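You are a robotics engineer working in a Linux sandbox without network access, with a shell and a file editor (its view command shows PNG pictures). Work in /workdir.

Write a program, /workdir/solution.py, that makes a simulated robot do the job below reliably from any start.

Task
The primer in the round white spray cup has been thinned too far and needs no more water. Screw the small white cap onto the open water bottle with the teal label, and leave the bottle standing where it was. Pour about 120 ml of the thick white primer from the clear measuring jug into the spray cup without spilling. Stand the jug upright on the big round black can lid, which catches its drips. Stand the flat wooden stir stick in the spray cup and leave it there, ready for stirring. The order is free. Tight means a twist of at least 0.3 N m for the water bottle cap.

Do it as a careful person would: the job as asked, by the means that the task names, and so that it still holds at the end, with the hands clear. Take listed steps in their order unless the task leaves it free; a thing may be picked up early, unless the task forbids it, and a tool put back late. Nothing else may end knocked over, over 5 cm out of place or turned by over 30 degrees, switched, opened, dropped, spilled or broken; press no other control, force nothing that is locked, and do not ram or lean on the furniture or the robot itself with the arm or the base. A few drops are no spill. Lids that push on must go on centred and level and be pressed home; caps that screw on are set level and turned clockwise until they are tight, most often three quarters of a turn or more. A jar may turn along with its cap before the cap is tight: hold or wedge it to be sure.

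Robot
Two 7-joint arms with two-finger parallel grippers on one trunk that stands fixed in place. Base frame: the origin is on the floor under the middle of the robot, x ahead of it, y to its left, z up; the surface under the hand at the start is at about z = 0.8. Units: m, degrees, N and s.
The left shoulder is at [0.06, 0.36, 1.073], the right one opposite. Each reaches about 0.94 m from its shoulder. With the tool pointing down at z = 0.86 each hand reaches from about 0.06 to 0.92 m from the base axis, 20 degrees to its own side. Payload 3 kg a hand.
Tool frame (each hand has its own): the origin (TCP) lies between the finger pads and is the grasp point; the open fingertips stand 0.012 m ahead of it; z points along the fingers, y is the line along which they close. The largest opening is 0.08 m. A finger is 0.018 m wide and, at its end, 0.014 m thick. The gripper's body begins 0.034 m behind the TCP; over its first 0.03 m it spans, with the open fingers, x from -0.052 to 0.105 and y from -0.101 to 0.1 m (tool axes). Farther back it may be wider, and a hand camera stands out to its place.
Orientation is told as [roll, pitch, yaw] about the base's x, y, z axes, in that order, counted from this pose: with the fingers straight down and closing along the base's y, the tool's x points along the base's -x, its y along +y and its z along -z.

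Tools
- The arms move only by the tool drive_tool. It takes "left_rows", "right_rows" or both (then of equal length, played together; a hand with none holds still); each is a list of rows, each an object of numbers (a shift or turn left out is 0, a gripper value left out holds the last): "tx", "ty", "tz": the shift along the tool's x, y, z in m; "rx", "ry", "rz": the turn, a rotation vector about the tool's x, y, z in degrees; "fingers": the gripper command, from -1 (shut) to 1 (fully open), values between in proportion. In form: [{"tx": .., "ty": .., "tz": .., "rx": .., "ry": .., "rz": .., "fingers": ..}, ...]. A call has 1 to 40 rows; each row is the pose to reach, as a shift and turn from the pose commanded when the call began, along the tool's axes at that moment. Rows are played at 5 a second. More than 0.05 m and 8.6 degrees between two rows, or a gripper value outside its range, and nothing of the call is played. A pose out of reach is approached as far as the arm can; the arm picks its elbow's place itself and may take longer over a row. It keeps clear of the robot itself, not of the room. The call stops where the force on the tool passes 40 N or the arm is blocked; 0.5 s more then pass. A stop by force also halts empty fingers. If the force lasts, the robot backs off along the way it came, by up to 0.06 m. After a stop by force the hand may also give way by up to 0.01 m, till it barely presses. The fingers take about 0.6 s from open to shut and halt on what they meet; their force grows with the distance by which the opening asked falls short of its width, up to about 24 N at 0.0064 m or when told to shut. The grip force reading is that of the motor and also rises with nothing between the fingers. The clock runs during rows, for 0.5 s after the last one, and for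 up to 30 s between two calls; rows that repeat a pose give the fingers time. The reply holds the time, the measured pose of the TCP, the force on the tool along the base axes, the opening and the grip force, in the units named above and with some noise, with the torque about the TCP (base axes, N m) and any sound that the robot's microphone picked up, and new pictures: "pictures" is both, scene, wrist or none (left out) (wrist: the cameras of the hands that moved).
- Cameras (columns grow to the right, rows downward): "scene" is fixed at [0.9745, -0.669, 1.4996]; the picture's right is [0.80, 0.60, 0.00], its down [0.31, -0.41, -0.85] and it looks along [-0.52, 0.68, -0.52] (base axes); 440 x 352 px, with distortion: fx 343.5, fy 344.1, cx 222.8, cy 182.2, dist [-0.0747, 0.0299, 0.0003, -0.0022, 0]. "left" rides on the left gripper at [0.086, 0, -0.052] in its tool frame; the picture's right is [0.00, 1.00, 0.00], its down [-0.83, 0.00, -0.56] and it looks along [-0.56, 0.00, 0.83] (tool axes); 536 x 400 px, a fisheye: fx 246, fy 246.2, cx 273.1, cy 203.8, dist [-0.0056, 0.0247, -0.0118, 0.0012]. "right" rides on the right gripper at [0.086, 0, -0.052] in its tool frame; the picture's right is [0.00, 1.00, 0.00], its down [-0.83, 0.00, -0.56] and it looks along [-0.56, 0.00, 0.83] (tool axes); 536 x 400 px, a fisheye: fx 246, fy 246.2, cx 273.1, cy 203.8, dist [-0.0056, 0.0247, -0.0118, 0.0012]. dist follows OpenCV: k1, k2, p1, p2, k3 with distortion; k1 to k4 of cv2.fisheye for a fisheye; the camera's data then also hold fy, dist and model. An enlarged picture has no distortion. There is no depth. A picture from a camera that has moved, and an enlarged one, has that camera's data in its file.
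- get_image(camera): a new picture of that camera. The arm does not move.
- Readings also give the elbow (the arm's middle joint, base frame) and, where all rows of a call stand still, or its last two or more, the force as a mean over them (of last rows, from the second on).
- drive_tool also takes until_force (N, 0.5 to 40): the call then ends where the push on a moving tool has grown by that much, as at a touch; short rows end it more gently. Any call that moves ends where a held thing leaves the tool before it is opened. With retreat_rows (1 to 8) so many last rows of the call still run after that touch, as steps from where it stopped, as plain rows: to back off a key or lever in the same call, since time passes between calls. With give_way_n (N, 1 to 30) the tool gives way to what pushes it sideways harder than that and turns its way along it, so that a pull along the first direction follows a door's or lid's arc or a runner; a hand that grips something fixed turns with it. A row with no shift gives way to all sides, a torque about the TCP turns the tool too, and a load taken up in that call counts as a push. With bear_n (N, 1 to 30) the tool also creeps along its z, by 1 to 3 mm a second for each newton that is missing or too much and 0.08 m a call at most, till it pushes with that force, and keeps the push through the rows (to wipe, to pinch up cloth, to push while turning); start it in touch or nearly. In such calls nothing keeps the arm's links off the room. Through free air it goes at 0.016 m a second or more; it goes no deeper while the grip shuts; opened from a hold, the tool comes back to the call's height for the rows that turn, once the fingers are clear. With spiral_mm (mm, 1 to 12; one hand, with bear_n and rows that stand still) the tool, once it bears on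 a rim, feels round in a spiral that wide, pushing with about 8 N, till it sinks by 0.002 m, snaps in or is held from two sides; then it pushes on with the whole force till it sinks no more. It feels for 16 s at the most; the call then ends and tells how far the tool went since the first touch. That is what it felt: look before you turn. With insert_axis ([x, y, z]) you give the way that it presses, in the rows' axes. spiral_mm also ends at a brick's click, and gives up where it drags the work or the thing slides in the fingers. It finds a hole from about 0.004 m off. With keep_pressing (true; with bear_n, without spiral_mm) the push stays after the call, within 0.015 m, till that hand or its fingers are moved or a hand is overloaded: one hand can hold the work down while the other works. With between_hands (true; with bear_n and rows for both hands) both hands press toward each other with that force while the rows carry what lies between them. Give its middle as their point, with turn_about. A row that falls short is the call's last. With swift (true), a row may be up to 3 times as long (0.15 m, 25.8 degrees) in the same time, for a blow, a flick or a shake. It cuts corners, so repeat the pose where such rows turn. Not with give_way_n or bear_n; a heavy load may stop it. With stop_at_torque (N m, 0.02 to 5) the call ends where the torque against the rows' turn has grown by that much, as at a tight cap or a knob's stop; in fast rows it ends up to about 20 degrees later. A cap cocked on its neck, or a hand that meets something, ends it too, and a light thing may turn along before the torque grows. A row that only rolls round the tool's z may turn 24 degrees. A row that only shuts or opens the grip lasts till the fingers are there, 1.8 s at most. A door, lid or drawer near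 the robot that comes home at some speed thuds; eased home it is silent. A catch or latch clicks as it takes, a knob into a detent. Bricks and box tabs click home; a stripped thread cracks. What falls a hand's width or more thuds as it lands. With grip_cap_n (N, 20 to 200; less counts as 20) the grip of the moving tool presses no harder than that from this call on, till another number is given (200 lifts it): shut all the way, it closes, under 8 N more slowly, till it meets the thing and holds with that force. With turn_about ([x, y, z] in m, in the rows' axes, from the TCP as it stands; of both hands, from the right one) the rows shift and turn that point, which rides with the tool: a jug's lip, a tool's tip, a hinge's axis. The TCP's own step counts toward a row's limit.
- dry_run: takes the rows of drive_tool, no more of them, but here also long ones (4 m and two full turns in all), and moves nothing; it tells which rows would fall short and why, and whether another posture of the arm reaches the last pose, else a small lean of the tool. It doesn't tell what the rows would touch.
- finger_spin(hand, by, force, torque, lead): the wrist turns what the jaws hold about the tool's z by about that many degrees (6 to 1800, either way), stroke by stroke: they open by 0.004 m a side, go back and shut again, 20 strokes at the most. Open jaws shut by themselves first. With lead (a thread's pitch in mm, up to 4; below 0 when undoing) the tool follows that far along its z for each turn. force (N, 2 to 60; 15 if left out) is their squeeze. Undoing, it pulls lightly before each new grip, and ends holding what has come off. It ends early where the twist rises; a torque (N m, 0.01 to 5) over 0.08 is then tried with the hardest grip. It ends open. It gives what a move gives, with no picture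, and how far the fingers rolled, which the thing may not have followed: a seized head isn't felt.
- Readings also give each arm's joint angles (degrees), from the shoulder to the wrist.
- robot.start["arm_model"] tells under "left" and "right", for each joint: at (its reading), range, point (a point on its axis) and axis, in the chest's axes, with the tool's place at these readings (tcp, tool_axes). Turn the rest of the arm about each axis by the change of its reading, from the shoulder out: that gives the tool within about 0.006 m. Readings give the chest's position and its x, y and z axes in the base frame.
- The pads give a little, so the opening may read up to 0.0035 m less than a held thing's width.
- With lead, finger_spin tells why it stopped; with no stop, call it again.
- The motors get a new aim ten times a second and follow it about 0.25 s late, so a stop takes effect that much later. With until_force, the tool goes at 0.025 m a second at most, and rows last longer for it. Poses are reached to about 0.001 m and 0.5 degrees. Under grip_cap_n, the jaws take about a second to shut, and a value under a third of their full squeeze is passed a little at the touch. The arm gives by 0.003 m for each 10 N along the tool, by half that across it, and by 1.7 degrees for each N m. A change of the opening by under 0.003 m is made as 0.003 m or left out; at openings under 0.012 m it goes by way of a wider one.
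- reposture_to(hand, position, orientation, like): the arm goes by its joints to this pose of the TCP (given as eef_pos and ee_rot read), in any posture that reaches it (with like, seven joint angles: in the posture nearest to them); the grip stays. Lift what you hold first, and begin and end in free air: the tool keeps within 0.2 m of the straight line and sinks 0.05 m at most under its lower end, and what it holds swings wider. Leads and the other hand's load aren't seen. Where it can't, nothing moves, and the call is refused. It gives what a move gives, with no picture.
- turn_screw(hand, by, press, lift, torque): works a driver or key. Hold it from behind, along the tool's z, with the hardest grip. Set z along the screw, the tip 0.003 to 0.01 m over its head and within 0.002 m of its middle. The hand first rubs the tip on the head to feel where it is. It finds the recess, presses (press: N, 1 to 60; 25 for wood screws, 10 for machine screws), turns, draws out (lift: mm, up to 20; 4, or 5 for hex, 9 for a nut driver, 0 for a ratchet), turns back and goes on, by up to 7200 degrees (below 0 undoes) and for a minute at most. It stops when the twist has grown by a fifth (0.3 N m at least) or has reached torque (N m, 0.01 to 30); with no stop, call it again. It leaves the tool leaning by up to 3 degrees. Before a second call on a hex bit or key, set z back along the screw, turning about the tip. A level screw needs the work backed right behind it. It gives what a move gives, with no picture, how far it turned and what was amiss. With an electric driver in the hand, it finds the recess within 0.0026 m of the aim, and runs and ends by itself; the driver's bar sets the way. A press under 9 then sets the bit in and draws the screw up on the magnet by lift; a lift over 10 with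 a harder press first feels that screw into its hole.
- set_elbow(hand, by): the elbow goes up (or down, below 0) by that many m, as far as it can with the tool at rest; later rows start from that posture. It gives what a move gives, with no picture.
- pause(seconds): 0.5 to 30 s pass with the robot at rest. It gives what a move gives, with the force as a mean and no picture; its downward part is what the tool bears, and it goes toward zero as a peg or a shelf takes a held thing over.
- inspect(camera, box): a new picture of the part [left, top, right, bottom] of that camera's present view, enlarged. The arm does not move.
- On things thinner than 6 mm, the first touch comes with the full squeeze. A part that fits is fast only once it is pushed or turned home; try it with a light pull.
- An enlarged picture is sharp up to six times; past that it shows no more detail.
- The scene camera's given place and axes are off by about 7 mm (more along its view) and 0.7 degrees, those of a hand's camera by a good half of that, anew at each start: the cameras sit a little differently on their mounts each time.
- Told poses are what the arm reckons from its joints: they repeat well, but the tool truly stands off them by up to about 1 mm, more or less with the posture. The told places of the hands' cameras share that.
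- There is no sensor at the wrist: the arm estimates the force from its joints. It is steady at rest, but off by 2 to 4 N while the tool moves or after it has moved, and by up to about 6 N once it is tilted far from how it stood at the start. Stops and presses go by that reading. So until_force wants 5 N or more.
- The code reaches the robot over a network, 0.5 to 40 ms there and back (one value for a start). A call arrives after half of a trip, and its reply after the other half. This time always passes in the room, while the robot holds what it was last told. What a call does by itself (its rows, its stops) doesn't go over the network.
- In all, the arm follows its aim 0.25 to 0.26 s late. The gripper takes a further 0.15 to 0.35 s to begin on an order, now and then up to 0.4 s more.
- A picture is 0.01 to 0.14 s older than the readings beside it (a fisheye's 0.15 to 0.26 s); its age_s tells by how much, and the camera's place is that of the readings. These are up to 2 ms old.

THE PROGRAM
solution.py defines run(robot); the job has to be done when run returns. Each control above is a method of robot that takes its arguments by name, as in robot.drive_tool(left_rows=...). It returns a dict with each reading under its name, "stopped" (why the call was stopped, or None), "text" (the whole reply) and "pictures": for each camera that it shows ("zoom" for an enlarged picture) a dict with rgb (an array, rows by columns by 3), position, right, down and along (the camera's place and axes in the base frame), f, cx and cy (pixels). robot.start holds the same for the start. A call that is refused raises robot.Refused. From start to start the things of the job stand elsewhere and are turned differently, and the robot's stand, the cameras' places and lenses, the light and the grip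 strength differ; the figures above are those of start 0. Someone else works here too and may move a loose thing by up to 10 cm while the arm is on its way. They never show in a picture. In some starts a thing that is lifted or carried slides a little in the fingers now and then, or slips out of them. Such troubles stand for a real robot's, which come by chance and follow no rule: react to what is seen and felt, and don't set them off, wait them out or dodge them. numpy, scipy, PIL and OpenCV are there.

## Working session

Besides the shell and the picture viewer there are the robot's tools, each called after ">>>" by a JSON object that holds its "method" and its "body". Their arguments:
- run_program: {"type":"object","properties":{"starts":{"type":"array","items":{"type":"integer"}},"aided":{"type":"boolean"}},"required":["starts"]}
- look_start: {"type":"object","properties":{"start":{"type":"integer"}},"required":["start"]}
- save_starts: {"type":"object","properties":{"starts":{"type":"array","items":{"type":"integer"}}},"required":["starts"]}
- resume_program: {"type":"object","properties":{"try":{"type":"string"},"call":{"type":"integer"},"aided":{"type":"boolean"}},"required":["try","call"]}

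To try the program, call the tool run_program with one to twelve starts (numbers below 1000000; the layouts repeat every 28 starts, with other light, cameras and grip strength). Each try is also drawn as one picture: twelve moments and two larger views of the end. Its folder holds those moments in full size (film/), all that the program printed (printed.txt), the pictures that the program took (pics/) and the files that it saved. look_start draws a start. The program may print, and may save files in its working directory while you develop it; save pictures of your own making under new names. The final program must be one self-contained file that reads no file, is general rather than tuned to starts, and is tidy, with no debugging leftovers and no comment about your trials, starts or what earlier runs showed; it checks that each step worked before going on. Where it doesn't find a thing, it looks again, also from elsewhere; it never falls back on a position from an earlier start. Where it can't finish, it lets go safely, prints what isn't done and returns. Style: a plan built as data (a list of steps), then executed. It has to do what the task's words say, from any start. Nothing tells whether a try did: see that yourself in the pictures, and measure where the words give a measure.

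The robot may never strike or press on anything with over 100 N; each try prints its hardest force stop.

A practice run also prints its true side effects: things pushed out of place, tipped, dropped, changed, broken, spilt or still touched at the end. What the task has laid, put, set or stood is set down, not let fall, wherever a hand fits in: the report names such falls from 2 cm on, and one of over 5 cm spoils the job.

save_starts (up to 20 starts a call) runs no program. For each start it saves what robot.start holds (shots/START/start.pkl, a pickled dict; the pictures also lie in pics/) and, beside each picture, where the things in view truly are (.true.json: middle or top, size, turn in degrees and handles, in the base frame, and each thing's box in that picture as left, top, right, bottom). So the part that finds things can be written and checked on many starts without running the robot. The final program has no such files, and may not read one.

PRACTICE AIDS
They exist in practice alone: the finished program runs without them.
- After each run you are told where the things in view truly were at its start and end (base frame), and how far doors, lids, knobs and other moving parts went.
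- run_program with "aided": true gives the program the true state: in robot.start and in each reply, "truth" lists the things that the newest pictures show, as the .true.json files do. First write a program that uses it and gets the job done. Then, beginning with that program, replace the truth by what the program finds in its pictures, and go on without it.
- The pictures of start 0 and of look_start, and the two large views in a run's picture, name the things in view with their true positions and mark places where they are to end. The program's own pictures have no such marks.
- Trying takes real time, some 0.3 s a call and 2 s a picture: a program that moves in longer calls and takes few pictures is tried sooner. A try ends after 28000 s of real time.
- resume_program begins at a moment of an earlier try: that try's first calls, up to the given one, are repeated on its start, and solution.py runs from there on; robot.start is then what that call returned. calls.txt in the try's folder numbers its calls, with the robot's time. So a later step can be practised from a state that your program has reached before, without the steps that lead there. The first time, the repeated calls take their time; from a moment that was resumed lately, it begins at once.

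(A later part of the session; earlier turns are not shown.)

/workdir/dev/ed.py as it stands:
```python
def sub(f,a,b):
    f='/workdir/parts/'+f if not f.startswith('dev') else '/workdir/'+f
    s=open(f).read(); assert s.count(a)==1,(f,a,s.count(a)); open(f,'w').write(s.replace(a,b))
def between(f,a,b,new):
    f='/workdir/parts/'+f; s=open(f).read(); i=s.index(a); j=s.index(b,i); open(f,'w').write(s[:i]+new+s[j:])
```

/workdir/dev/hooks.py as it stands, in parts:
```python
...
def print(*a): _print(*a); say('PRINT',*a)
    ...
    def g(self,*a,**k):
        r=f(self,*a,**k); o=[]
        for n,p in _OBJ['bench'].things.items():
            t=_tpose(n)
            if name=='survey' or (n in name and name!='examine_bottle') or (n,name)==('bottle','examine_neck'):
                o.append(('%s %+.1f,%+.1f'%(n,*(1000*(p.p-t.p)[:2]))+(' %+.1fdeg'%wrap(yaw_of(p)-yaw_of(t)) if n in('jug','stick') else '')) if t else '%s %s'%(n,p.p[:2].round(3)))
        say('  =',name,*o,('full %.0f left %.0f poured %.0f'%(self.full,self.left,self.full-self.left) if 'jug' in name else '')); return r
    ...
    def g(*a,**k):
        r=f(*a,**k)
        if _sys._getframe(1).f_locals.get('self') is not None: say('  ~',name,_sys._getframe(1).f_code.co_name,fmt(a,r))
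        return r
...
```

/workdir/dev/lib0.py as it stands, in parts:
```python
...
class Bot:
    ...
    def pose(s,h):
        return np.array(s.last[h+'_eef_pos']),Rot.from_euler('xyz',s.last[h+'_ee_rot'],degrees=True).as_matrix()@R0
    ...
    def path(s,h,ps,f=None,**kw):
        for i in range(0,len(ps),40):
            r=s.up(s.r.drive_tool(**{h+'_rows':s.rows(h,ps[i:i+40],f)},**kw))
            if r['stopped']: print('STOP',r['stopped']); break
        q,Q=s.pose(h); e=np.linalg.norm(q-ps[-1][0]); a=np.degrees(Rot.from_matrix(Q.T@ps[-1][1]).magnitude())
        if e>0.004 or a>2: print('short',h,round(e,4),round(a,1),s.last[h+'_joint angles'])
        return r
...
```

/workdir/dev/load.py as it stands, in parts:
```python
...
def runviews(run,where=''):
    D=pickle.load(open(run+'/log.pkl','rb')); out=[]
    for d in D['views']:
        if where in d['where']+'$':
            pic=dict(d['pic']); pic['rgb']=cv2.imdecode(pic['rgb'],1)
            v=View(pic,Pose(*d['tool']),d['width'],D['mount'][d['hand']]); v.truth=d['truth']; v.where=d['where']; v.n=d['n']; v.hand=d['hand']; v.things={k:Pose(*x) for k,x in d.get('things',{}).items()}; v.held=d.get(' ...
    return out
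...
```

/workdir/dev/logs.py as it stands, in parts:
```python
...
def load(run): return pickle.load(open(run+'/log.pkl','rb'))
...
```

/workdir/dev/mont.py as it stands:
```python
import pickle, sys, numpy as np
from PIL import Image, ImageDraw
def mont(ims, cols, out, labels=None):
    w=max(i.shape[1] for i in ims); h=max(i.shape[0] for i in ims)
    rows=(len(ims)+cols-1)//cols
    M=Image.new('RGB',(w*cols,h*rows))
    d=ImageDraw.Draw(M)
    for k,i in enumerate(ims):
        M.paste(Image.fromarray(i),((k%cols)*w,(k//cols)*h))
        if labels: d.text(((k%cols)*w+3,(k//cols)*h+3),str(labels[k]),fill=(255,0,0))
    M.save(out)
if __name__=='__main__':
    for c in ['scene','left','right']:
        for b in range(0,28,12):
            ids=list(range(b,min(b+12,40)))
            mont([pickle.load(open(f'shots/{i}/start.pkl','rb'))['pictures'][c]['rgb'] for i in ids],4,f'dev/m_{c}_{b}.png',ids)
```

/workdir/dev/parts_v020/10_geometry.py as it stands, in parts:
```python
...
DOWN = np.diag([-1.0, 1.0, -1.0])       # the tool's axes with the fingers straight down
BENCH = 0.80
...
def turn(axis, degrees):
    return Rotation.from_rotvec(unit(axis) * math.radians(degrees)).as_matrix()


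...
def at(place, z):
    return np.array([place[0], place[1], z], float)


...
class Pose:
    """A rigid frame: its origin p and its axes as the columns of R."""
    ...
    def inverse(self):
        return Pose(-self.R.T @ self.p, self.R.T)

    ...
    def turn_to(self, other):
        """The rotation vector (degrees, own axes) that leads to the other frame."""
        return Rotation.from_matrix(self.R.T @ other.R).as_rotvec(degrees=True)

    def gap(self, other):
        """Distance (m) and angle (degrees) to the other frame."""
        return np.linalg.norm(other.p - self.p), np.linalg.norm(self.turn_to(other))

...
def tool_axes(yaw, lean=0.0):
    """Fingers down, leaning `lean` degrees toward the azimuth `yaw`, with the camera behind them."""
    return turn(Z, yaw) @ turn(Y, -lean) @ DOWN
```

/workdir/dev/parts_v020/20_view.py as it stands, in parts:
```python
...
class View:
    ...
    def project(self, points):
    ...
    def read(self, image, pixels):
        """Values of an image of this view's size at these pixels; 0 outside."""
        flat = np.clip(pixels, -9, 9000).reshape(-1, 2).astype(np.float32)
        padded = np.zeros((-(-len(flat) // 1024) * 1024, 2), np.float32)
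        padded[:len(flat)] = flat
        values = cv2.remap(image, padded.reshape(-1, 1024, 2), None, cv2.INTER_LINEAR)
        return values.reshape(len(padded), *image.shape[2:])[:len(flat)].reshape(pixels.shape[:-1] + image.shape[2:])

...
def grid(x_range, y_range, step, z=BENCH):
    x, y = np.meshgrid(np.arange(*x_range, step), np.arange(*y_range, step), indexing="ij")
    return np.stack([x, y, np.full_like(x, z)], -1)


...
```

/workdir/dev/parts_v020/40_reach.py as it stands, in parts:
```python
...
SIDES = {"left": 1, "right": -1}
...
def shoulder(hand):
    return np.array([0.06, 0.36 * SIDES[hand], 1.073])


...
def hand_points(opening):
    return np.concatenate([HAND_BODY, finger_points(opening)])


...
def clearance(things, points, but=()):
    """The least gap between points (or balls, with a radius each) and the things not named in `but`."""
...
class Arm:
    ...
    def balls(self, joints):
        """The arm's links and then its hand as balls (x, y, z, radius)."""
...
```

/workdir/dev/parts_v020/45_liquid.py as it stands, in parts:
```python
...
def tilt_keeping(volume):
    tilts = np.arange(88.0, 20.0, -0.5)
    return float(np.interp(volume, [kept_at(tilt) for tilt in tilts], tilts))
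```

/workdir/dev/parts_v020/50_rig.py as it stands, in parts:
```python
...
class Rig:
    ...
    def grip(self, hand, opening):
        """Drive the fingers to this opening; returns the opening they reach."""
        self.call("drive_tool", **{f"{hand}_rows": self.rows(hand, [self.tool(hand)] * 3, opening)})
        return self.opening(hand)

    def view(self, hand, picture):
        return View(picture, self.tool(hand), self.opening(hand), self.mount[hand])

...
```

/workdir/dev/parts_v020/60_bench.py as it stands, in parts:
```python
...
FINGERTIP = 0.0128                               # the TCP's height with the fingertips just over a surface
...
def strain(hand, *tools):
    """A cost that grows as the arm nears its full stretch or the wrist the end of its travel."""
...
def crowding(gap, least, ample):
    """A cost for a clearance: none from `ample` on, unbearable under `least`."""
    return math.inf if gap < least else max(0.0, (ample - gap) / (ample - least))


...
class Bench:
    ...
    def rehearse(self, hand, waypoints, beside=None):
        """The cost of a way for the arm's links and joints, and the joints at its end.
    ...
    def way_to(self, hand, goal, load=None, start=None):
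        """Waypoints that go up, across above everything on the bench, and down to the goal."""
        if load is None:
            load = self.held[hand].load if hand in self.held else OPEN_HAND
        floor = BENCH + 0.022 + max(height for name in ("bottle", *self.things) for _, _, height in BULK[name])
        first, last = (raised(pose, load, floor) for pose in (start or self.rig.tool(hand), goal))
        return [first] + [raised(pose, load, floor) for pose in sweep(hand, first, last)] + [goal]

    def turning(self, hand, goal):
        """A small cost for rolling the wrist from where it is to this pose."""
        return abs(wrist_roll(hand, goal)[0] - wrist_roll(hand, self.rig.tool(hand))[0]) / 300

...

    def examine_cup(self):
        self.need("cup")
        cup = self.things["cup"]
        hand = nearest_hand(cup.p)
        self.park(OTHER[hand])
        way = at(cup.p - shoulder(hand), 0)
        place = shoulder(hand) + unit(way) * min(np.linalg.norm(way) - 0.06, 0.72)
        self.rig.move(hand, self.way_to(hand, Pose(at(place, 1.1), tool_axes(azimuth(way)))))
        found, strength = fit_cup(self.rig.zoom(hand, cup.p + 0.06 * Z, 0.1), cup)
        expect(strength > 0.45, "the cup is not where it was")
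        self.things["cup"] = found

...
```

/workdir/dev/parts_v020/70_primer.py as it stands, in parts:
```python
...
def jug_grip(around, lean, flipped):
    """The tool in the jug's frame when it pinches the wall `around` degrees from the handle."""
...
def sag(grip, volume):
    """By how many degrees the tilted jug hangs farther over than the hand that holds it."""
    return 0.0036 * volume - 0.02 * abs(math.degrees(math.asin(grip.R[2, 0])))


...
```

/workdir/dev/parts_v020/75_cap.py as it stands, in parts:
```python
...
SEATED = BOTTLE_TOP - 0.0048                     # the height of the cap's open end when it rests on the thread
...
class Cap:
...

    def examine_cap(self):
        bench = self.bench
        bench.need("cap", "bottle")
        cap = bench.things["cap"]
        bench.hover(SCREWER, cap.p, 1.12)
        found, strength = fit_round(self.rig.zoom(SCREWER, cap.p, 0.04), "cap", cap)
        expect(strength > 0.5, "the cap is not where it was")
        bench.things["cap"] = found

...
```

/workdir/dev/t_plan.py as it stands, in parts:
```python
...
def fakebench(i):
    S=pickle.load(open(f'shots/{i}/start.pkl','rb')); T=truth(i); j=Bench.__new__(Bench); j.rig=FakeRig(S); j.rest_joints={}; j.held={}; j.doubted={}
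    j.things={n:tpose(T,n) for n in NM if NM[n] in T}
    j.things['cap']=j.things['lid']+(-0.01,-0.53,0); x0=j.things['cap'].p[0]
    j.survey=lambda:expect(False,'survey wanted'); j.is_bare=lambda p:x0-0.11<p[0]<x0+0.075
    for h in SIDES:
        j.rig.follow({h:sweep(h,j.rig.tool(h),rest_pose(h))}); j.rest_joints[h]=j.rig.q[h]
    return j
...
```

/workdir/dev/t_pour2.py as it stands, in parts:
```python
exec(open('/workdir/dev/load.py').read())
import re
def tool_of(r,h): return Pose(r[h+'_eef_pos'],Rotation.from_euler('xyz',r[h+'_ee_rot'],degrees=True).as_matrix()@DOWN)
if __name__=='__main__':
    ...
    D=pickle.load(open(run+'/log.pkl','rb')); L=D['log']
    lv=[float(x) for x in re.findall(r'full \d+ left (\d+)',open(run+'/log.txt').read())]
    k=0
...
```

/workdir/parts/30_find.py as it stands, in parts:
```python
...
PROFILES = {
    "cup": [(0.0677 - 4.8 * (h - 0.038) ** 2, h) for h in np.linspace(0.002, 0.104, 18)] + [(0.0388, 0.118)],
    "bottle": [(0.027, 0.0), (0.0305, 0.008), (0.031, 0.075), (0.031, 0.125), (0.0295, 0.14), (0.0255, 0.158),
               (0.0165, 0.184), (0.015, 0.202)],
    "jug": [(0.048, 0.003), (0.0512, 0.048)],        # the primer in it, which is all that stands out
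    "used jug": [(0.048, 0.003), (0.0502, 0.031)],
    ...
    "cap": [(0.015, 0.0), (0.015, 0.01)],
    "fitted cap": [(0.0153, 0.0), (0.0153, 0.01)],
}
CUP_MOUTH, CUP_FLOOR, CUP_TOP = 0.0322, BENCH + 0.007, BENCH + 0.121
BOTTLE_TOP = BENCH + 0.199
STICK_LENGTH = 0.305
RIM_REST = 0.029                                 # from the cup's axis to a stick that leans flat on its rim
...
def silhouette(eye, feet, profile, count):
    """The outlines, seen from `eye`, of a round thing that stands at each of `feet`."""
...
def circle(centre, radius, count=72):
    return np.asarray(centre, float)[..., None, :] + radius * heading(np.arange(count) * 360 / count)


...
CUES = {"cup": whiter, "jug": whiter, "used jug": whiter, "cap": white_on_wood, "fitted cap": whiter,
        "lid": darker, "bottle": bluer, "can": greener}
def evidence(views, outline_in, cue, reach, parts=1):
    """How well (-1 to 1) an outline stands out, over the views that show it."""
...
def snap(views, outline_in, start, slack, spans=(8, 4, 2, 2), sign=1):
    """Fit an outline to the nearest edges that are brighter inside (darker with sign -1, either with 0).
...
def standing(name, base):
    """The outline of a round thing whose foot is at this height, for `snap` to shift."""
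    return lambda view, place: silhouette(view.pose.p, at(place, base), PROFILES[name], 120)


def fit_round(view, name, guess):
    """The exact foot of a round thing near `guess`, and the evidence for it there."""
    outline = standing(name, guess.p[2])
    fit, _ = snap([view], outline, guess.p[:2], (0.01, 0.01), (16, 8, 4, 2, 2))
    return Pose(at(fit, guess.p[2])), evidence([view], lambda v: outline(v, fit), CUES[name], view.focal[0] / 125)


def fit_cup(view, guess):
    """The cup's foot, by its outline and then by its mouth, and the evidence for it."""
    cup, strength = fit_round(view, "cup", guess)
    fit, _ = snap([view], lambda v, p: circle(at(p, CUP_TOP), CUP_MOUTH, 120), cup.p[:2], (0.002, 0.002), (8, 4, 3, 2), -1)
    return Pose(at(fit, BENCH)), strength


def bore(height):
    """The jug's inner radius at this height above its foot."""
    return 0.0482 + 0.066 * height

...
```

```bash
cd /workdir; cat > dev/t_b.py <<'E'
exec(open('/workdir/dev/load.py').read())
import re
def tool_of(r,h): return Pose(r[h+'_eef_pos'],Rotation.from_euler('xyz',r[h+'_ee_rot'],degrees=True).as_matrix()@DOWN)
for run in sorted(glob.glob('runs/017*')+glob.glob('runs/020*')):
    D=pickle.load(open(run+'/log.pkl','rb')); L=D['log']
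    lv=[float(x) for x in re.findall(r'full \d+ left (\d+)',open(run+'/log.txt').read())]
    for i,c in enumerate(L):
        if c["name"]=="pause" and c["args"]["seconds"]>=10:
            d=[x for x in D['views'] if x['n']>i and x['held']][0]; hand=list(d['held'])[0]; _,gp,gR=d['held'][hand]
            d0=[x for x in D['views'] if x['n']<i and 'jug' in x['things']][-1]; grip=Pose(*d0['things']['jug']).inverse()@Pose(gp,gR)
            keep=lv[0]-120; goal=tilt_keeping(keep)-sag(grip,keep)
            js=[tool_of(L[k]['read'],hand)@grip.inverse() for k in range(i-3,i+1)]
            print(run[5:].replace('start',''),hand[0],np.round([np.degrees(np.arccos(j.R[2,2]))-goal for j in js],2),'side %.2f'%np.degrees(np.arcsin(js[-1].R[2,1])),'grasp err',np.round(grip.turn_to(min((jug_grip(a,l,f) for a in (26,-26,36,-36,50,-50) for l in (0,12,-12,22,-22) for f in (0,1)),key=lambda g:g.gap(grip)[1]+1000*g.gap(grip)[0])),1),int(lv[0]-lv[1]),L[i]['read'][hand+'_width'])
            break
E
python dev/t_b.py
```

```text
017_102 r [-0.86 -0.86  0.24  0.24] side 0.04 grasp err [0.  0.3 0. ] 103 0.003
017_105 l [-1.39 -1.21 -0.03 -0.03] side -0.32 grasp err [0.2 0.3 0.4] 112 0.0032
017_85 r [-1.31 -1.31  0.28  0.28] side 0.59 grasp err [ 0.2  0.1 -0.7] 126 0.004
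017_87 l [-1.19 -1.19  0.3   0.3 ] side 0.25 grasp err [-0.  -0.  -0.1] 123 0.0037
017_90 l [-0.92 -0.92  0.21  0.3 ] side -0.40 grasp err [-0.  -0.   0.5] 121 0.0042
017_92 l [-1.09 -1.09  0.17  0.17] side 0.35 grasp err [-0.1  0.1 -0.2] 116 0.0045
017_93 l [-0.96 -0.96  0.07  0.07] side 0.22 grasp err [-0.1 -0.1 -0.3] 104 0.0032
017_94 l [-0.67 -0.65  0.03  0.03] side 0.54 grasp err [ 0.1 -0.1 -0.4] 122 0.0045
017_95 r [-0.39 -0.39  0.02  0.04] side -0.27 grasp err [0.2 0.1 0.2] 112 0.0047
017_96 l [-0.47 -0.45  0.29  0.29] side -0.22 grasp err [ 0.2 -0.1 -0.1] 131 0.0046
017_97 l [-0.72 -0.72 -0.58 -0.49] side -0.24 grasp err [-0.   0.2 -0. ] 117 0.005
017_98 r [-1.   -0.93  0.31  0.37] side 0.33 grasp err [ 0.2  0.3 -0.3] 107 0.0035
020_112 l [-1.05 -1.05 -0.08 -0.01] side -0.07 grasp err [-0.1 -0.2  0.1] 116 0.0029
020_113 r [-0.68 -0.68  0.08  0.17] side -0.03 grasp err [-0.   0.3 -0.1] 121 0.0045
020_114 r [-1.2  -1.2  -0.04  0.04] side 0.08 grasp err [-0.   0.3 -0.1] 85 0.003
020_115 l [-1.03 -0.92  0.23  0.23] side -0.23 grasp err [-0.1  0.1 -0. ] 115 0.0037
020_116 r [-0.6  -0.6   0.63  0.63] side -0.46 grasp err [0.2 0.3 0.5] 137 0.0043
020_117 l [-0.69 -0.69  0.55  0.55] side -0.09 grasp err [-0.2  0.2 -0. ] 121 0.0043
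020_118 l [-0.59 -0.59  0.03  0.12] side 0.13 grasp err [ 0.2 -0.1 -0. ] 102 0.0039
020_119 r [-0.69 -0.61  0.38  0.38] side -0.09 grasp err [-0.3 -0.1 -0.2] 126 0.0047
020_120 l [-0.73 -0.73  0.25  0.25] side -0.14 grasp err [-0.1 -0.  -0. ] 115 0.0044
020_121 l [-1.1  -1.08  0.18  0.18] side -0.48 grasp err [0.1 0.1 0.1] 126 0.0042
020_122 l [-0.75 -0.73  0.22  0.22] side 0.38 grasp err [ 0.  -0.1 -0.3] 86 0.0039
020_123 r [-0.88 -0.88  0.27  0.27] side 0.05 grasp err [0.1 0.2 0.2] 110 0.0043
```

```bash
cd /workdir; cat dev/t_plan.py; python - <<'E'
import pickle,numpy as np
s=pickle.load(open('/workdir/shots/0/start.pkl','rb'))
for h in ('left','right'): print(s['arm_model'][h]['range'])
E
grep -h "plan cap" runs/017*/log.txt runs/020*/log.txt | sort | uniq -c; grep -B3 -A3 "left the" runs/017_start87/log.txt | cut -c1-200
```

```text
# offline planning test with a fake rig that tracks by the arm model
exec(open('/workdir/dev/t_spot.py').read().split("if __name__")[0])
from reach import truth
class FakeRig(Rig):
    def __init__(s,S):
        chest=Pose(S['chest position'],np.transpose(S['chest axes'])); s.arms={h:Arm(h,S['arm_model'][h],chest) for h in SIDES}
        s.q={h:np.radians(S[h+'_joint angles']) for h in SIDES}; s.state={}; s.w={h:0.08 for h in SIDES}; s.mount={h:np.zeros(6) for h in SIDES}
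    def tool(s,h): return s.arms[h].frames(s.q[h])[2]
    def joints(s,h): return s.q[h]
    def opening(s,h): return s.w[h]
    def can_follow(s,w): return True
    def follow(s,paths,pace=1,opening=None,settle=2,**o):
        for h,w in paths.items():
            for p in paced(s.tool(h),w):
                q=s.arms[h].track(s.q[h],p)
                if q is None: OUT.append('SHORT '+sys._getframe(1).f_code.co_name+'<'+sys._getframe(2).f_code.co_name); return 'short'
                s.q[h]=q
    def call(s,name,**a):
        if name=='reposture_to': s.q[a['hand']]=np.radians(a['like'])
        if name=='finger_spin': CAPPED.append(1)
        if 'spiral_mm' in a: s.follow({'right':[s.tool('right')+0.004*Z]})
        return {'stopped':'torque asked','fingers rolled':250}
    def grip(s,h,o): return {'take_jug':0.005}.get(sys._getframe(2).f_code.co_name,0.029 if o==0 else 0.054)
    def look(s,h): pass
    def zoom(s,*a): pass
def say(*a): pass
OUT=[]; LEVEL=[0.047]
fit_round=lambda v,n,g:(g,0 if g.p[2]>0.9 and not CAPPED else 1); CAPPED=[]; refit=lambda v,n,g:(g,1); fit_primer=lambda v,g:(g.p,LEVEL[0],1); fit_neck=lambda v,g,s=0:(g,1); fit_stick=lambda v,g:(g,1); fit_held_cap=lambda v:(np.array([0,0,.0128]),1)
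fit_cup=lambda v,g:(g,1); fit_held_stick=lambda v,g:(g,1); spot_stood_stick=lambda a,v,c:1
print_=print
def print(*a,**k):
    if "holds" not in str(a[0]): print_(*a,**k)
def fakebench(i):
    S=pickle.load(open(f'shots/{i}/start.pkl','rb')); T=truth(i); j=Bench.__new__(Bench); j.rig=FakeRig(S); j.rest_joints={}; j.held={}; j.doubted={}
    j.things={n:tpose(T,n) for n in NM if NM[n] in T}
    j.things['cap']=j.things['lid']+(-0.01,-0.53,0); x0=j.things['cap'].p[0]
    j.survey=lambda:expect(False,'survey wanted'); j.is_bare=lambda p:x0-0.11<p[0]<x0+0.075
    for h in SIDES:
        j.rig.follow({h:sweep(h,j.rig.tool(h),rest_pose(h))}); j.rest_joints[h]=j.rig.q[h]
    return j
_ch=Bench.choose
def choose(self,options,way_of,what,then=()):
    t0=time.time(); o=_ch(self,options,way_of,what,then); c=[x[0] for x in options if all(a is b or np.isscalar(a) and a==b for a,b in zip(x[1:],o))][0]
    r=self.rehearse(o[0],way_of(*o))[0]
    if 'look' not in what: OUT.append('%s[%s] %.1f+%.1f'%(what[-7:],o[0][0],c,r)+(' a%.3f s%d'%(o[1].p[0],o[3]) if 'stand the stick' in what else ' l%d'%o[2] if 'the cap' in what else ' %s'%o[2].p[:2].round(2) if 'free' in what else '')+(' %.0fs'%(time.time()-t0) if time.time()-t0>3 else ''))
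    return o
Bench.choose=choose
if __name__=='__main__':
  for i in map(int,sys.argv[1:]):
    j=fakebench(i); OUT.clear(); CAPPED.clear(); t0=time.time()
    fit_spout=lambda v,f:(yaw_of(j.things['jug']),1)
    plan=make_plan(j)
    for step in plan[:1]+plan[2:]:
        if os.environ.get('CAP') and step is not plan[2]:
            j.things['jug']=j.things['lid']; continue
        try:
            for a in [step.look,*step.actions,step.look]: a()
        except Trouble as e:
            OUT.append('FAIL '+a.__name__+' '+str(e)); j.held={}
            for h in SIDES: j.rig.q[h]=j.rest_joints[h]
    print(i,' | '.join(OUT),'%.0fs'%(time.time()-t0),flush=True)
[[-164.0, 164.0], [-99.0, 99.0], [-164.0, 164.0], [6.0, 174.0], [-164.0, 164.0], [-33.0, 179.0], [-209.0, 119.0]]
[[-164.0, 164.0], [-99.0, 99.0], [-164.0, 164.0], [6.0, 174.0], [-164.0, 164.0], [-33.0, 179.0], [-209.0, 119.0]]
      1   ~ plan cap left lean 0
      1   ~ plan cap left lean 15
      1   ~ plan cap right lean -25
      1   ~ plan cap right lean -8
     28   ~ plan cap right lean 0
60 142s take_cap/grasp_cap/take r [ 0.5207 -0.2002  0.8168] w 0.046 F [0.0, -1.1, 2.0] q [ -2  19  19 139 -16  24  15]  
61 144s take_cap/grasp_cap/take r [ 0.5202 -0.1992  0.8133] w 0.046 F [0.6, 0.3, 1.2] q [ -1  20  18 139 -16  23  16]  
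62 145s take_cap/grasp_cap/take r [ 0.5202 -0.1992  0.8134] w 0.0292 F [0.7, 0.3, 1.3] q [ -1  20  18 139 -16  23  16]  
63 147s take_cap/grasp_cap/take r [ 0.5193 -0.1993  0.8431] w 0.0 F [-0.2, -1.4, -1.9] q [ -3  15  21 140 -12  26  13] STOP stopped in row 5 (right hand): the held thing left the tool; the commanded p
PRINT screw the cap onto the water bottle: the cap has slipped out of the fingers
64 148s clear_hands/release r [ 0.5193 -0.1993  0.8431] w 0.002 F [-0.3, -1.6, -2.0] q [ -3  15  21 140 -12  26  13]  
65 149s clear_hands/release r [ 0.5193 -0.1993  0.8431] w 0.008 F [-0.3, -1.5, -1.9] q [ -3  15  21 140 -12  26  13]  
```

```bash
cd /workdir; cat > dev/t_b.py <<'E'
src=open('/workdir/dev/t_plan.py').read().split("if __name__=='__main__':")[0]
exec(src)
D=pickle.load(open('runs/020_start119/log.pkl','rb')); v=[x for x in D['views'] if x['n']==60][0]
j=fakebench(7); j.things={k:Pose(*x) for k,x in v['things'].items()}
print({k:p.p.round(3) for k,p in j.things.items()})
cap,points=j.things['cap'],hand_points(0.046); out=[]
for yaw, lean in itertools.product(range(0, 360, 15), (0, 8, -8, 15, -15, -25)):
    grasp = Pose(cap.p + (FINGERTIP + 0.0001 * abs(lean)) * Z, tool_axes(yaw, lean))
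    gap = min(clearance(j.things, (grasp + up * Z) @ points, ["cap"]) for up in (0, 0.05))
    for hand in SIDES:
        c=abs(lean) / 30 + crowding(gap, 0.004, 0.025)+strain(hand, grasp) + j.turning(hand, grasp)
        if c<9:
            r,q=j.rehearse(hand,j.way_to(hand,grasp)); out.append((min(c+r,99),hand,yaw,lean,round(c,2),round(r,2),round(gap,3),None if q is None else np.degrees(q).round()))
out.sort(key=lambda t:t[0])
for o in out[:8]: print(o)
for o in [o for o in out if o[1]=='right'][:8]: print(o)
E
python dev/t_b.py; CAP=1 python dev/t_plan.py $(seq 0 27) | cut -c1-200
```

```text
{'cup': array([ 0.805, -0.111,  0.8  ]), 'lid': array([0.43 , 0.234, 0.8  ]), 'bottle': array([ 0.438, -0.223,  0.8  ]), 'stick': array([ 0.306, -0.211,  0.8  ]), 'cap': array([ 0.42, -0.3 ,  0.8 ]), 'can': array([ 1.018, -0.142,  0.8  ]), 'jug': array([0.428, 0.236, 0.808])}
(np.float64(2.03932187565821), 'right', 300, -8, np.float64(1.26), np.float64(0.78), np.float64(0.009), array([-10.,   7.,  19., 159.,  17.,  18.,  52.]))
(np.float64(2.1078193486926553), 'right', 30, 8, np.float64(1.22), np.float64(0.89), np.float64(0.007), array([  3.,   7.,  12., 164.,  29.,   1., -45.]))
(np.float64(2.4794537456842023), 'left', 210, -8, np.float64(1.68), np.float64(0.8), np.float64(0.007), array([ 74.,  57., -16.,  71.,   6.,  54., -89.]))
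(np.float64(2.4826949888816876), 'left', 210, -15, np.float64(1.71), np.float64(0.77), np.float64(0.012), array([ 74.,  57., -14.,  70.,  -4.,  55., -82.]))
(np.float64(2.6215007764764353), 'left', 210, -25, np.float64(2.02), np.float64(0.61), np.float64(0.013), array([ 74.,  59., -11.,  67., -18.,  59., -73.]))
(np.float64(2.884025698319867), 'right', 210, -8, np.float64(2.23), np.float64(0.65), np.float64(0.007), array([ 142.,  -10., -144.,  163.,  -41.,    2., -172.]))
(np.float64(3.0015955742329545), 'left', 30, 15, np.float64(1.55), np.float64(1.45), np.float64(0.012), array([ 54.,  58.,  16.,  69., -33.,  60., 111.]))
(np.float64(3.2668093598850536), 'right', 210, -15, np.float64(2.24), np.float64(1.02), np.float64(0.012), array([ 147.,  -11., -141.,  169.,    4.,  -11., -209.]))
(np.float64(2.03932187565821), 'right', 300, -8, np.float64(1.26), np.float64(0.78), np.float64(0.009), array([-10.,   7.,  19., 159.,  17.,  18.,  52.]))
(np.float64(2.1078193486926553), 'right', 30, 8, np.float64(1.22), np.float64(0.89), np.float64(0.007), array([  3.,   7.,  12., 164.,  29.,   1., -45.]))
(np.float64(2.884025698319867), 'right', 210, -8, np.float64(2.23), np.float64(0.65), np.float64(0.007), array([ 142.,  -10., -144.,  163.,  -41.,    2., -172.]))
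(np.float64(3.2668093598850536), 'right', 210, -15, np.float64(2.24), np.float64(1.02), np.float64(0.012), array([ 147.,  -11., -141.,  169.,    4.,  -11., -209.]))
(np.float64(3.424003636999445), 'right', 210, -25, np.float64(2.5), np.float64(0.92), np.float64(0.013), array([  22.,   18.,  -28.,  167.,  -43.,  -33., -171.]))
(99, 'right', 30, 15, np.float64(1.23), inf, np.float64(0.012), None)
(99, 'right', 45, 15, np.float64(1.6), np.float64(inf), np.float64(0.005), array([  72.,   13.,  -51.,  157.,   90.,   16., -111.]))
(99, 'right', 75, 15, np.float64(1.64), np.float64(inf), np.float64(0.006), array([  65.,   11.,  -49.,  157.,   72.,   22., -128.]))
0 the cap[r] 4.4+0.9 l-25 | e place[r] 1.0+0.5 [ 0.51 -0.1 ] | the cap[r] 0.0+0.0 l0 |  bottle[l] 0.5+0.0 3s
1 the cap[r] 0.3+0.2 l0 |  bottle[l] 0.5+0.0 1s
2 the cap[r] 4.6+0.9 l-8 | e place[r] 0.5+0.7 [ 0.41 -0.4 ] | the cap[r] 0.0+0.2 l0 |  bottle[l] 0.0+0.3 3s
3 the cap[r] 0.1+0.0 l0 |  bottle[l] 0.5+0.2 1s
4 the cap[r] 0.1+0.5 l0 |  bottle[l] 0.0+0.0 1s
5 the cap[r] 4.1+0.3 l-25 | e place[r] 0.3+0.0 [ 0.41 -0.42] | the cap[r] 0.3+0.7 l0 |  bottle[l] 0.9+0.0 3s
6 the cap[r] 0.1+0.0 l0 |  bottle[l] 0.2+0.4 1s
7 the cap[r] 4.3+0.8 l-8 | e place[r] 0.6+0.4 [ 0.42 -0.46] | the cap[r] 0.0+0.0 l0 |  bottle[l] 0.8+0.0 2s
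8 the cap[r] 0.0+0.0 l0 |  bottle[l] 0.8+0.1 1s
9 the cap[r] 0.1+0.6 l0 |  bottle[l] 0.1+0.0 1s
10 the cap[r] 0.5+0.4 l0 |  bottle[l] 0.4+0.1 1s
11 the cap[r] 0.2+0.8 l0 |  bottle[l] 0.8+0.0 1s
12 the cap[r] 0.2+0.0 l0 |  bottle[l] 0.9+0.0 1s
13 the cap[r] 0.1+0.3 l0 |  bottle[l] 0.8+0.0 1s
14 the cap[r] 0.3+0.4 l0 |  bottle[l] 0.0+0.5 1s
15 the cap[r] 4.0+0.3 l-25 | e place[r] 0.4+0.0 [ 0.5  -0.08] | the cap[r] 0.0+0.1 l0 |  bottle[l] 0.5+0.0 3s
16 the cap[r] 0.6+0.5 l0 |  bottle[l] 0.5+0.0 1s
17 the cap[l] 5.1+0.9 l-25 | e place[l] 1.3+0.5 [0.43 0.04] | the cap[r] 0.0+0.2 l0 |  bottle[l] 0.0+0.3 3s
18 the cap[r] 0.0+0.7 l0 |  bottle[l] 0.0+0.2 1s
19 the cap[l] 4.4+0.0 l15 | e place[l] 0.4+0.0 [ 0.47 -0.18] | the cap[r] 0.0+0.0 l0 |  bottle[l] 0.5+0.2 2s
20 the cap[l] 4.9+0.0 l15 | e place[l] 0.7+0.0 [ 0.4  -0.32] | the cap[r] 0.0+0.3 l0 |  bottle[l] 0.5+0.1 3s
21 the cap[r] 0.1+0.0 l0 |  bottle[l] 0.8+0.0 1s
22 the cap[r] 0.1+0.0 l0 |  bottle[l] 0.7+0.0 1s
23 the cap[r] 0.2+0.0 l0 |  bottle[l] 0.0+0.0 1s
24 the cap[r] 4.5+0.8 l-25 | e place[r] 1.0+0.4 [ 0.46 -0.05] | the cap[r] 0.0+0.2 l0 |  bottle[l] 0.0+0.9 3s
25 the cap[r] 4.3+0.7 l8 | e place[r] 0.4+0.2 [ 0.49 -0.42] | the cap[r] 0.0+0.0 l0 |  bottle[l] 0.1+0.9 2s
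26 the cap[r] 0.1+0.0 l0 |  bottle[l] 0.5+0.0 1s
27 the cap[r] 0.8+0.6 l0 |  bottle[l] 0.6+0.3 1s
```

```bash
cd /workdir; python - <<'E'
import pickle
L=pickle.load(open('/workdir/runs/020_start119/log.pkl','rb'))['log']
for n in (57,58,59,65,66,72,73,74):
    c=L[n-1]; r=c['read']; print(n,c['name'],c['where'],c['args'],r.get('left_joint angles'),r.get('left_elbow'),r.get('right_joint angles'))
    if c['name'] in('dry_run','reposture_to'): print('   ',r['text'][:300].replace('\n',' | '))
for n in range(45,52): print(n,L[n-1]['where'],L[n-1]['read'].get('left_joint angles'))
E
```

```text
57 drive_tool take_cap/grasp_cap/park {'right_rows': 9} [-12.7, -41.4, -13.0, 130.2, -8.8, 90.7, -22.4] [-0.0889, 0.345, 1.3631] [-3.7, -43.2, -19.0, 130.0, -12.9, 91.5, -18.1]
58 dry_run take_cap/grasp_cap/choose {'left_rows': 8} None None None
    every row is in reach
59 drive_tool take_cap/grasp_cap {'left_rows': 31} [-85.1, -65.3, 131.7, 70.1, 32.2, 61.3, 81.4] [0.095, 0.046, 1.155] [-3.7, -43.2, -19.0, 130.2, -12.8, 91.3, -18.1]
65 dry_run take_cap/shift_cap/put_down/choose {'left_rows': 2} None None None
    every row is in reach
66 drive_tool take_cap/shift_cap/put_down {'left_rows': 10} [-98.0, -74.8, 154.9, 35.9, 9.9, 74.9, 101.7] [0.14, 0.0429, 1.084] [-3.7, -43.2, -19.0, 130.2, -12.8, 91.3, -18.1]
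72 drive_tool take_cap/shift_cap/put_down/release {'left_rows': 5} [-99.1, -76.2, 157.5, 34.1, 7.5, 74.8, 102.7] [0.143, 0.0439, 1.074] [-3.7, -43.2, -19.0, 130.2, -12.8, 91.3, -18.1]
73 drive_tool take_cap/shift_cap/park {'left_rows': 7} [-99.0, -76.2, 157.3, 34.2, 7.7, 74.7, 102.6] [0.1422, 0.044, 1.074] [-3.7, -43.2, -19.0, 130.2, -12.8, 91.3, -18.1]
74 reposture_to take_cap/shift_cap/park {'hand': 'left', 'position': [0.34, 0.54, 1.24], 'orientation': [0, 0, 0], 'like': [-21.5, -40.8, -7.400000000000001, 130.6, -5.1, 89.7, -26.9]} [-20.8, -40.5, -8.0, 130.5, -5.2, 89.7, -26.8] [-0.0781, 0.32, 1.3661] [-3.7, -43.2, -19.0, 130.2, -12.8, 91.3, -18.1]
    clock: 184.7 | left_eef_pos: [0.3402, 0.5399, 1.24] | left_ee_rot: [0.0, 0.0, 0.1] | left_ft_force: [0.1, -0.7, 1.8] | left_ft_torque: [0.19, 0.03, 0.07] | left_width: 0.0542 | left_grasp_force: 0.0 | left_joint angles: [-20.8, -40.5, -8.0, 130.5, -5.2, 89.7, -26.8] | left_elbow: [-0.0781, 0.32, 1.3661] | right_eef_p
45 examine_jug/hover [16.3, -13.8, 14.1, 128.4, -9.5, 77.9, -42.1]
46 examine_jug None
47 examine_jug/hover/choose None
48 examine_jug/hover [16.3, -14.5, 13.9, 129.2, -9.6, 77.6, -42.9]
49 examine_jug None
50 examine_bottle/park [-12.7, -41.4, -13.0, 130.2, -8.8, 90.7, -22.4]
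51 examine_bottle/examine_neck/hover/choose None
```

```bash
cd /workdir; cat > /tmp/e.py <<'E'
import sys; sys.path.insert(0,'/workdir/dev')
from ed import *
between('30_find.py','def fit_round(view, name, guess):','def fit_cup(view, guess):','''def fit_round(view, name, guess):
    """The exact foot of a round thing near `guess`, and the evidence for it there."""
    x, y, z = guess.p
    outline, cue, reach = standing(name, z), CUES[name], view.focal[0] / 125
    feet = grid((x - 0.016, x + 0.016), (y - 0.016, y + 0.016), 0.001, z).reshape(-1, 3)
    scores = evidence([view], lambda v: silhouette(v.pose.p, feet, PROFILES[name], 24), cue, reach)
    fit, _ = snap([view], outline, feet[scores.argmax(), :2], (0.01, 0.01), (12, 6, 3, 2, 2))
    return Pose(at(fit, z)), evidence([view], lambda v: outline(v, fit), cue, reach)


def hollowness(view, cap):
    """How much darker than its rim the cap is just inside it, as it is when it lies with its open end up."""
    rim, groove = (view.read(view.pale, view.project(circle(cap.p + CAP_HEIGHT * Z, radius))) for radius in (0.0136, 0.0116))
    return np.median(np.log((rim + 15) / (groove + 15)))


''')
sub('30_find.py','BOTTLE_TOP = BENCH + 0.199\n','BOTTLE_TOP, CAP_HEIGHT = BENCH + 0.199, 0.01\n')
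E
python /tmp/e.py; sed -n '/^def fit_round/,/^def fit_cup/p' parts/30_find.py | tail -5
cat > dev/t_b.py <<'E'
exec(open('/workdir/dev/load.py').read())
H=[];N=[];C=[]
for run in sorted(glob.glob('runs/017*')+glob.glob('runs/020*')):
    if run.endswith('119'): continue
    V=runviews(run,'examine_')
    o=[]
    for v in V:
        if v.where.endswith('examine_cap'):
            f,s=fit_round(v,'cap',v.things['cap']); o.append('cap %.2f h%.3f'%(s,hollowness(v,f)))
        if v.where.endswith('examine_neck'):
            f,s=fit_round(v,'fitted cap',Pose(at(v.things['bottle'].p,SEATED))); o.append('%.2f'%s)
        if v.where.endswith('examine_cup'):
            f,s=fit_cup(v,v.things['cup']); o.append('cup %.2f'%s)
    print(run[5:].replace('start',''),*o)
E
python dev/t_b.py | cut -c1-230
```

```text
    rim, groove = (view.read(view.pale, view.project(circle(cap.p + CAP_HEIGHT * Z, radius))) for radius in (0.0136, 0.0116))
    return np.median(np.log((rim + 15) / (groove + 15)))


def fit_cup(view, guess):
017_102 cup 0.82 cup 0.82 0.34 cap 0.92 h-0.002 0.31 0.32 0.90 cup 0.82 cup 0.82 cup 0.81
017_105 cup 0.63 0.33 cap 0.92 h-0.001 0.29 0.28 0.82 cup 0.65
017_85 cup 0.81 0.26 cap 0.89 h-0.006 0.35 0.08 0.84 cup 0.79
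017_87 cup 0.78 0.42 cap 0.92 h-0.000 0.41 cap 0.92 h-0.004 0.40 0.11 0.83 cup 0.78
017_90 cup 0.85 0.33 cap 0.92 h-0.002 0.25 0.22 0.87 cup 0.85 cup 0.84
017_92 cup 0.73 0.27 cap 0.87 h0.000 0.31 0.24 0.85 cup 0.74
017_93 cup 0.75 cup 0.73 0.34 cap 0.92 h-0.001 0.33 0.22 0.88 cup 0.73 cup 0.71
017_94 cup 0.72 0.07 cap 0.92 h-0.002 0.32 0.16 0.82 cup 0.73
017_95 cup 0.73 0.48 cap 0.92 h0.001 0.23 0.14 0.84 cup 0.73
017_96 cup 0.82 0.27 cap 0.85 h-0.001 0.19 0.21 0.83 cup 0.83
017_97 cup 0.71 0.28 cap 0.92 h-0.002 0.37 0.17 0.81 cup 0.70 cup 0.70
017_98 cup 0.83 cup 0.82 0.45 cap 0.92 h0.000 0.37 0.12 0.83 cup 0.82
020_112 cup 0.71 0.29 cap 0.91 h-0.003 cap 0.91 h0.001 0.37 0.37 0.85 cup 0.69
020_113 cup 0.77 0.37 cap 0.92 h-0.001 0.31 0.31 0.85 cup 0.77 cup 0.77
020_114 cup 0.83 cup 0.81 0.30 cap 0.90 h-0.002 cap 0.92 h0.001 0.42 0.36 0.85 cup 0.82 cup 0.81
020_115 cup 0.73 0.32 cap 0.92 h0.001 0.32 0.28 0.87 cup 0.71
020_116 cup 0.86 0.38 cap 0.92 h0.000 0.36 0.14 0.88 cup 0.86
020_117 cup 0.84 0.31 cap 0.92 h0.001 cap 0.92 h0.001 0.28 0.40 0.73 cup 0.84 cup 0.84
020_118 cup 0.85 cup 0.85 0.35 cap 0.91 h-0.001 0.29 0.16 0.79 0.71 0.72 0.71 0.80 cup 0.85
020_120 cup 0.81 0.43 cap 0.92 h-0.002 0.30 0.18 0.51 cap 0.91 h0.117 0.32 0.24 0.48 cap 0.90 h0.126 0.45 0.28 0.47 cap 0.90 h0.095 0.35 0.34 0.86 0.91 0.91 0.91 cup 0.79
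020_121 cup 0.77 0.27 cap 0.90 h0.001 0.20 0.17 0.67 0.68 0.56 0.63 0.71 cup 0.76
020_122 cup 0.75 cup 0.76 0.25 cap 0.92 h-0.000 0.27 0.22 0.81 cup 0.76 cup 0.76
020_123 cup 0.74 0.26 cap 0.92 h0.001 0.25 0.14 0.81 cup 0.74
```

```bash
cd /workdir; cat > dev/t_c.py <<'E'
src=open('/workdir/dev/t_plan.py').read().split("if __name__=='__main__':")[0]
exec(src)
j=fakebench(7)
for x,z in ((0.46,1.15),(0.54,1.15)):
  for hand in SIDES:
    s=SIDES[hand]; o=[]
    for roll in range(0,360,45):
        p=Pose((x,0.008*s,z),tool_axes(-90*s,90)@turn(Z,roll))
        r,q=j.rehearse(hand,j.way_to(hand,p@Pose(-0.06*Z))+[p])
        print(x,hand,roll,'cam',p.R[:,0].round(1),'%.2f'%r,None if q is None else np.degrees(q).round())
a=j.rig.arms
bl=a['left'].balls(np.radians([-99.1,-76.2,157.5,34.1,7.5,74.8,102.7])); br=a['right'].balls(np.radians([-3.7,-43.2,-19.0,130.2,-12.8,91.3,-18.1]))
d=np.linalg.norm(bl[:,None,:3]-br[:,:3],axis=-1)-bl[:,3:]-br[:,3]; k=np.unravel_index(d.argmin(),d.shape); print(d.min(),k,bl[k[0]],br[k[1]])
d=np.linalg.norm(bl[:,:3]-shoulder('right'),axis=-1)-bl[:,3]; print(d.min(),d.argmin())
E
python dev/t_c.py
```

```text
0.46 left 0 cam [-0.  0. -1.] 0.70 [120. -90. -86. 147. -35.   4. -52.]
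0.46 left 45 cam [ 0.7  0.  -0.7] 0.92 [120. -93. -87. 146. -43.   5. -91.]
0.46 left 90 cam [ 1.  0. -0.] 0.92 [ 120.  -93.  -87.  146.  -43.    5. -136.]
0.46 left 135 cam [0.7 0.  0.7] 0.92 [ 130.  -70.  -95.  120. -133.  -26.  -80.]
0.46 left 180 cam [ 0. -0.  1.] 0.00 [ 43. -11. -18. 142. 104.  69.  46.]
0.46 left 225 cam [-0.7 -0.   0.7] 0.00 [ 69. -15. -43. 141. 101.  63.  -0.]
0.46 left 270 cam [-1. -0.  0.] 0.00 [116. -69. -72. 143.  63.  12. -36.]
0.46 left 315 cam [-0.7 -0.  -0.7] 0.00 [118. -84. -80. 149.   2.   2. -36.]
0.46 right 0 cam [-0. -0. -1.] 0.28 [ 118.  -81.  -76.  148.   28.    3. -101.]
0.46 right 45 cam [-0.7  0.  -0.7] 0.00 [ 80. -18. -52. 141.  99.  59. -91.]
0.46 right 90 cam [-1.  0. -0.] 0.00 [ 35. -11. -11. 142. 105.  71. -44.]
0.46 right 135 cam [-0.7  0.   0.7] 0.00 [ 16. -11.   7. 142. 106.  74.   2.]
0.46 right 180 cam [-0.  0.  1.] 0.00 [  4. -12.  18. 142. 107.  76.  48.]
0.46 right 225 cam [0.7 0.  0.7] inf [ 130.  -70.  -95.  120. -133.  -26.  -79.]
0.46 right 270 cam [ 1. -0.  0.] 1.30 [ 120.  -93.  -87.  146.  -43.    5. -136.]
0.46 right 315 cam [ 0.7 -0.  -0.7] 0.71 [ 119.  -87.  -83.  149.  -17.    2. -111.]
0.54 left 0 cam [-0.  0. -1.] 0.88 [125. -95. -85. 134. -32.  14. -58.]
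0.54 left 45 cam [ 0.7  0.  -0.7] 0.92 [ 125.  -95.  -85.  134.  -33.   14. -102.]
0.54 left 90 cam [ 1.  0. -0.] 0.92 [ 125.  -95.  -85.  134.  -32.   14. -147.]
0.54 left 135 cam [0.7 0.  0.7] inf None
0.54 left 180 cam [ 0. -0.  1.] 0.00 [ 43.   1. -24. 128. 103.  76.  49.]
0.54 left 225 cam [-0.7 -0.   0.7] 0.00 [ 68.   2. -49. 128. 103.  76.   4.]
0.54 left 270 cam [-1. -0.  0.] 0.00 [120. -58. -81. 130.  61.  25. -34.]
0.54 left 315 cam [-0.7 -0.  -0.7] 0.00 [123. -84. -82. 135.   4.  11. -39.]
0.54 right 0 cam [-0. -0. -1.] 0.00 [ 122.  -74.  -80.  133.   33.   14. -105.]
0.54 right 45 cam [-0.7  0.  -0.7] 0.00 [ 70.   2. -51. 128. 103.  76. -86.]
0.54 right 90 cam [-1.  0. -0.] 0.00 [ 32.   1. -13. 128. 103.  75. -41.]
0.54 right 135 cam [-0.7  0.   0.7] 0.00 [ 16.   1.   4. 128. 102.  75.   4.]
0.54 right 180 cam [-0.  0.  1.] 0.00 [  5.   1.  14. 128. 102.  75.  49.]
0.54 right 225 cam [0.7 0.  0.7] inf None
0.54 right 270 cam [ 1. -0.  0.] 1.05 [ 125.  -95.  -85.  133.  -33.   14. -147.]
0.54 right 315 cam [ 0.7 -0.  -0.7] 0.34 [ 124.  -89.  -84.  135.  -14.   11. -115.]
0.09782323424691175 (np.int64(8), np.int64(0)) [ 0.1546 -0.2763  1.0351  0.04  ] [-0.0049 -0.3557  1.1421  0.07  ]
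0.07822557549721443 9
```

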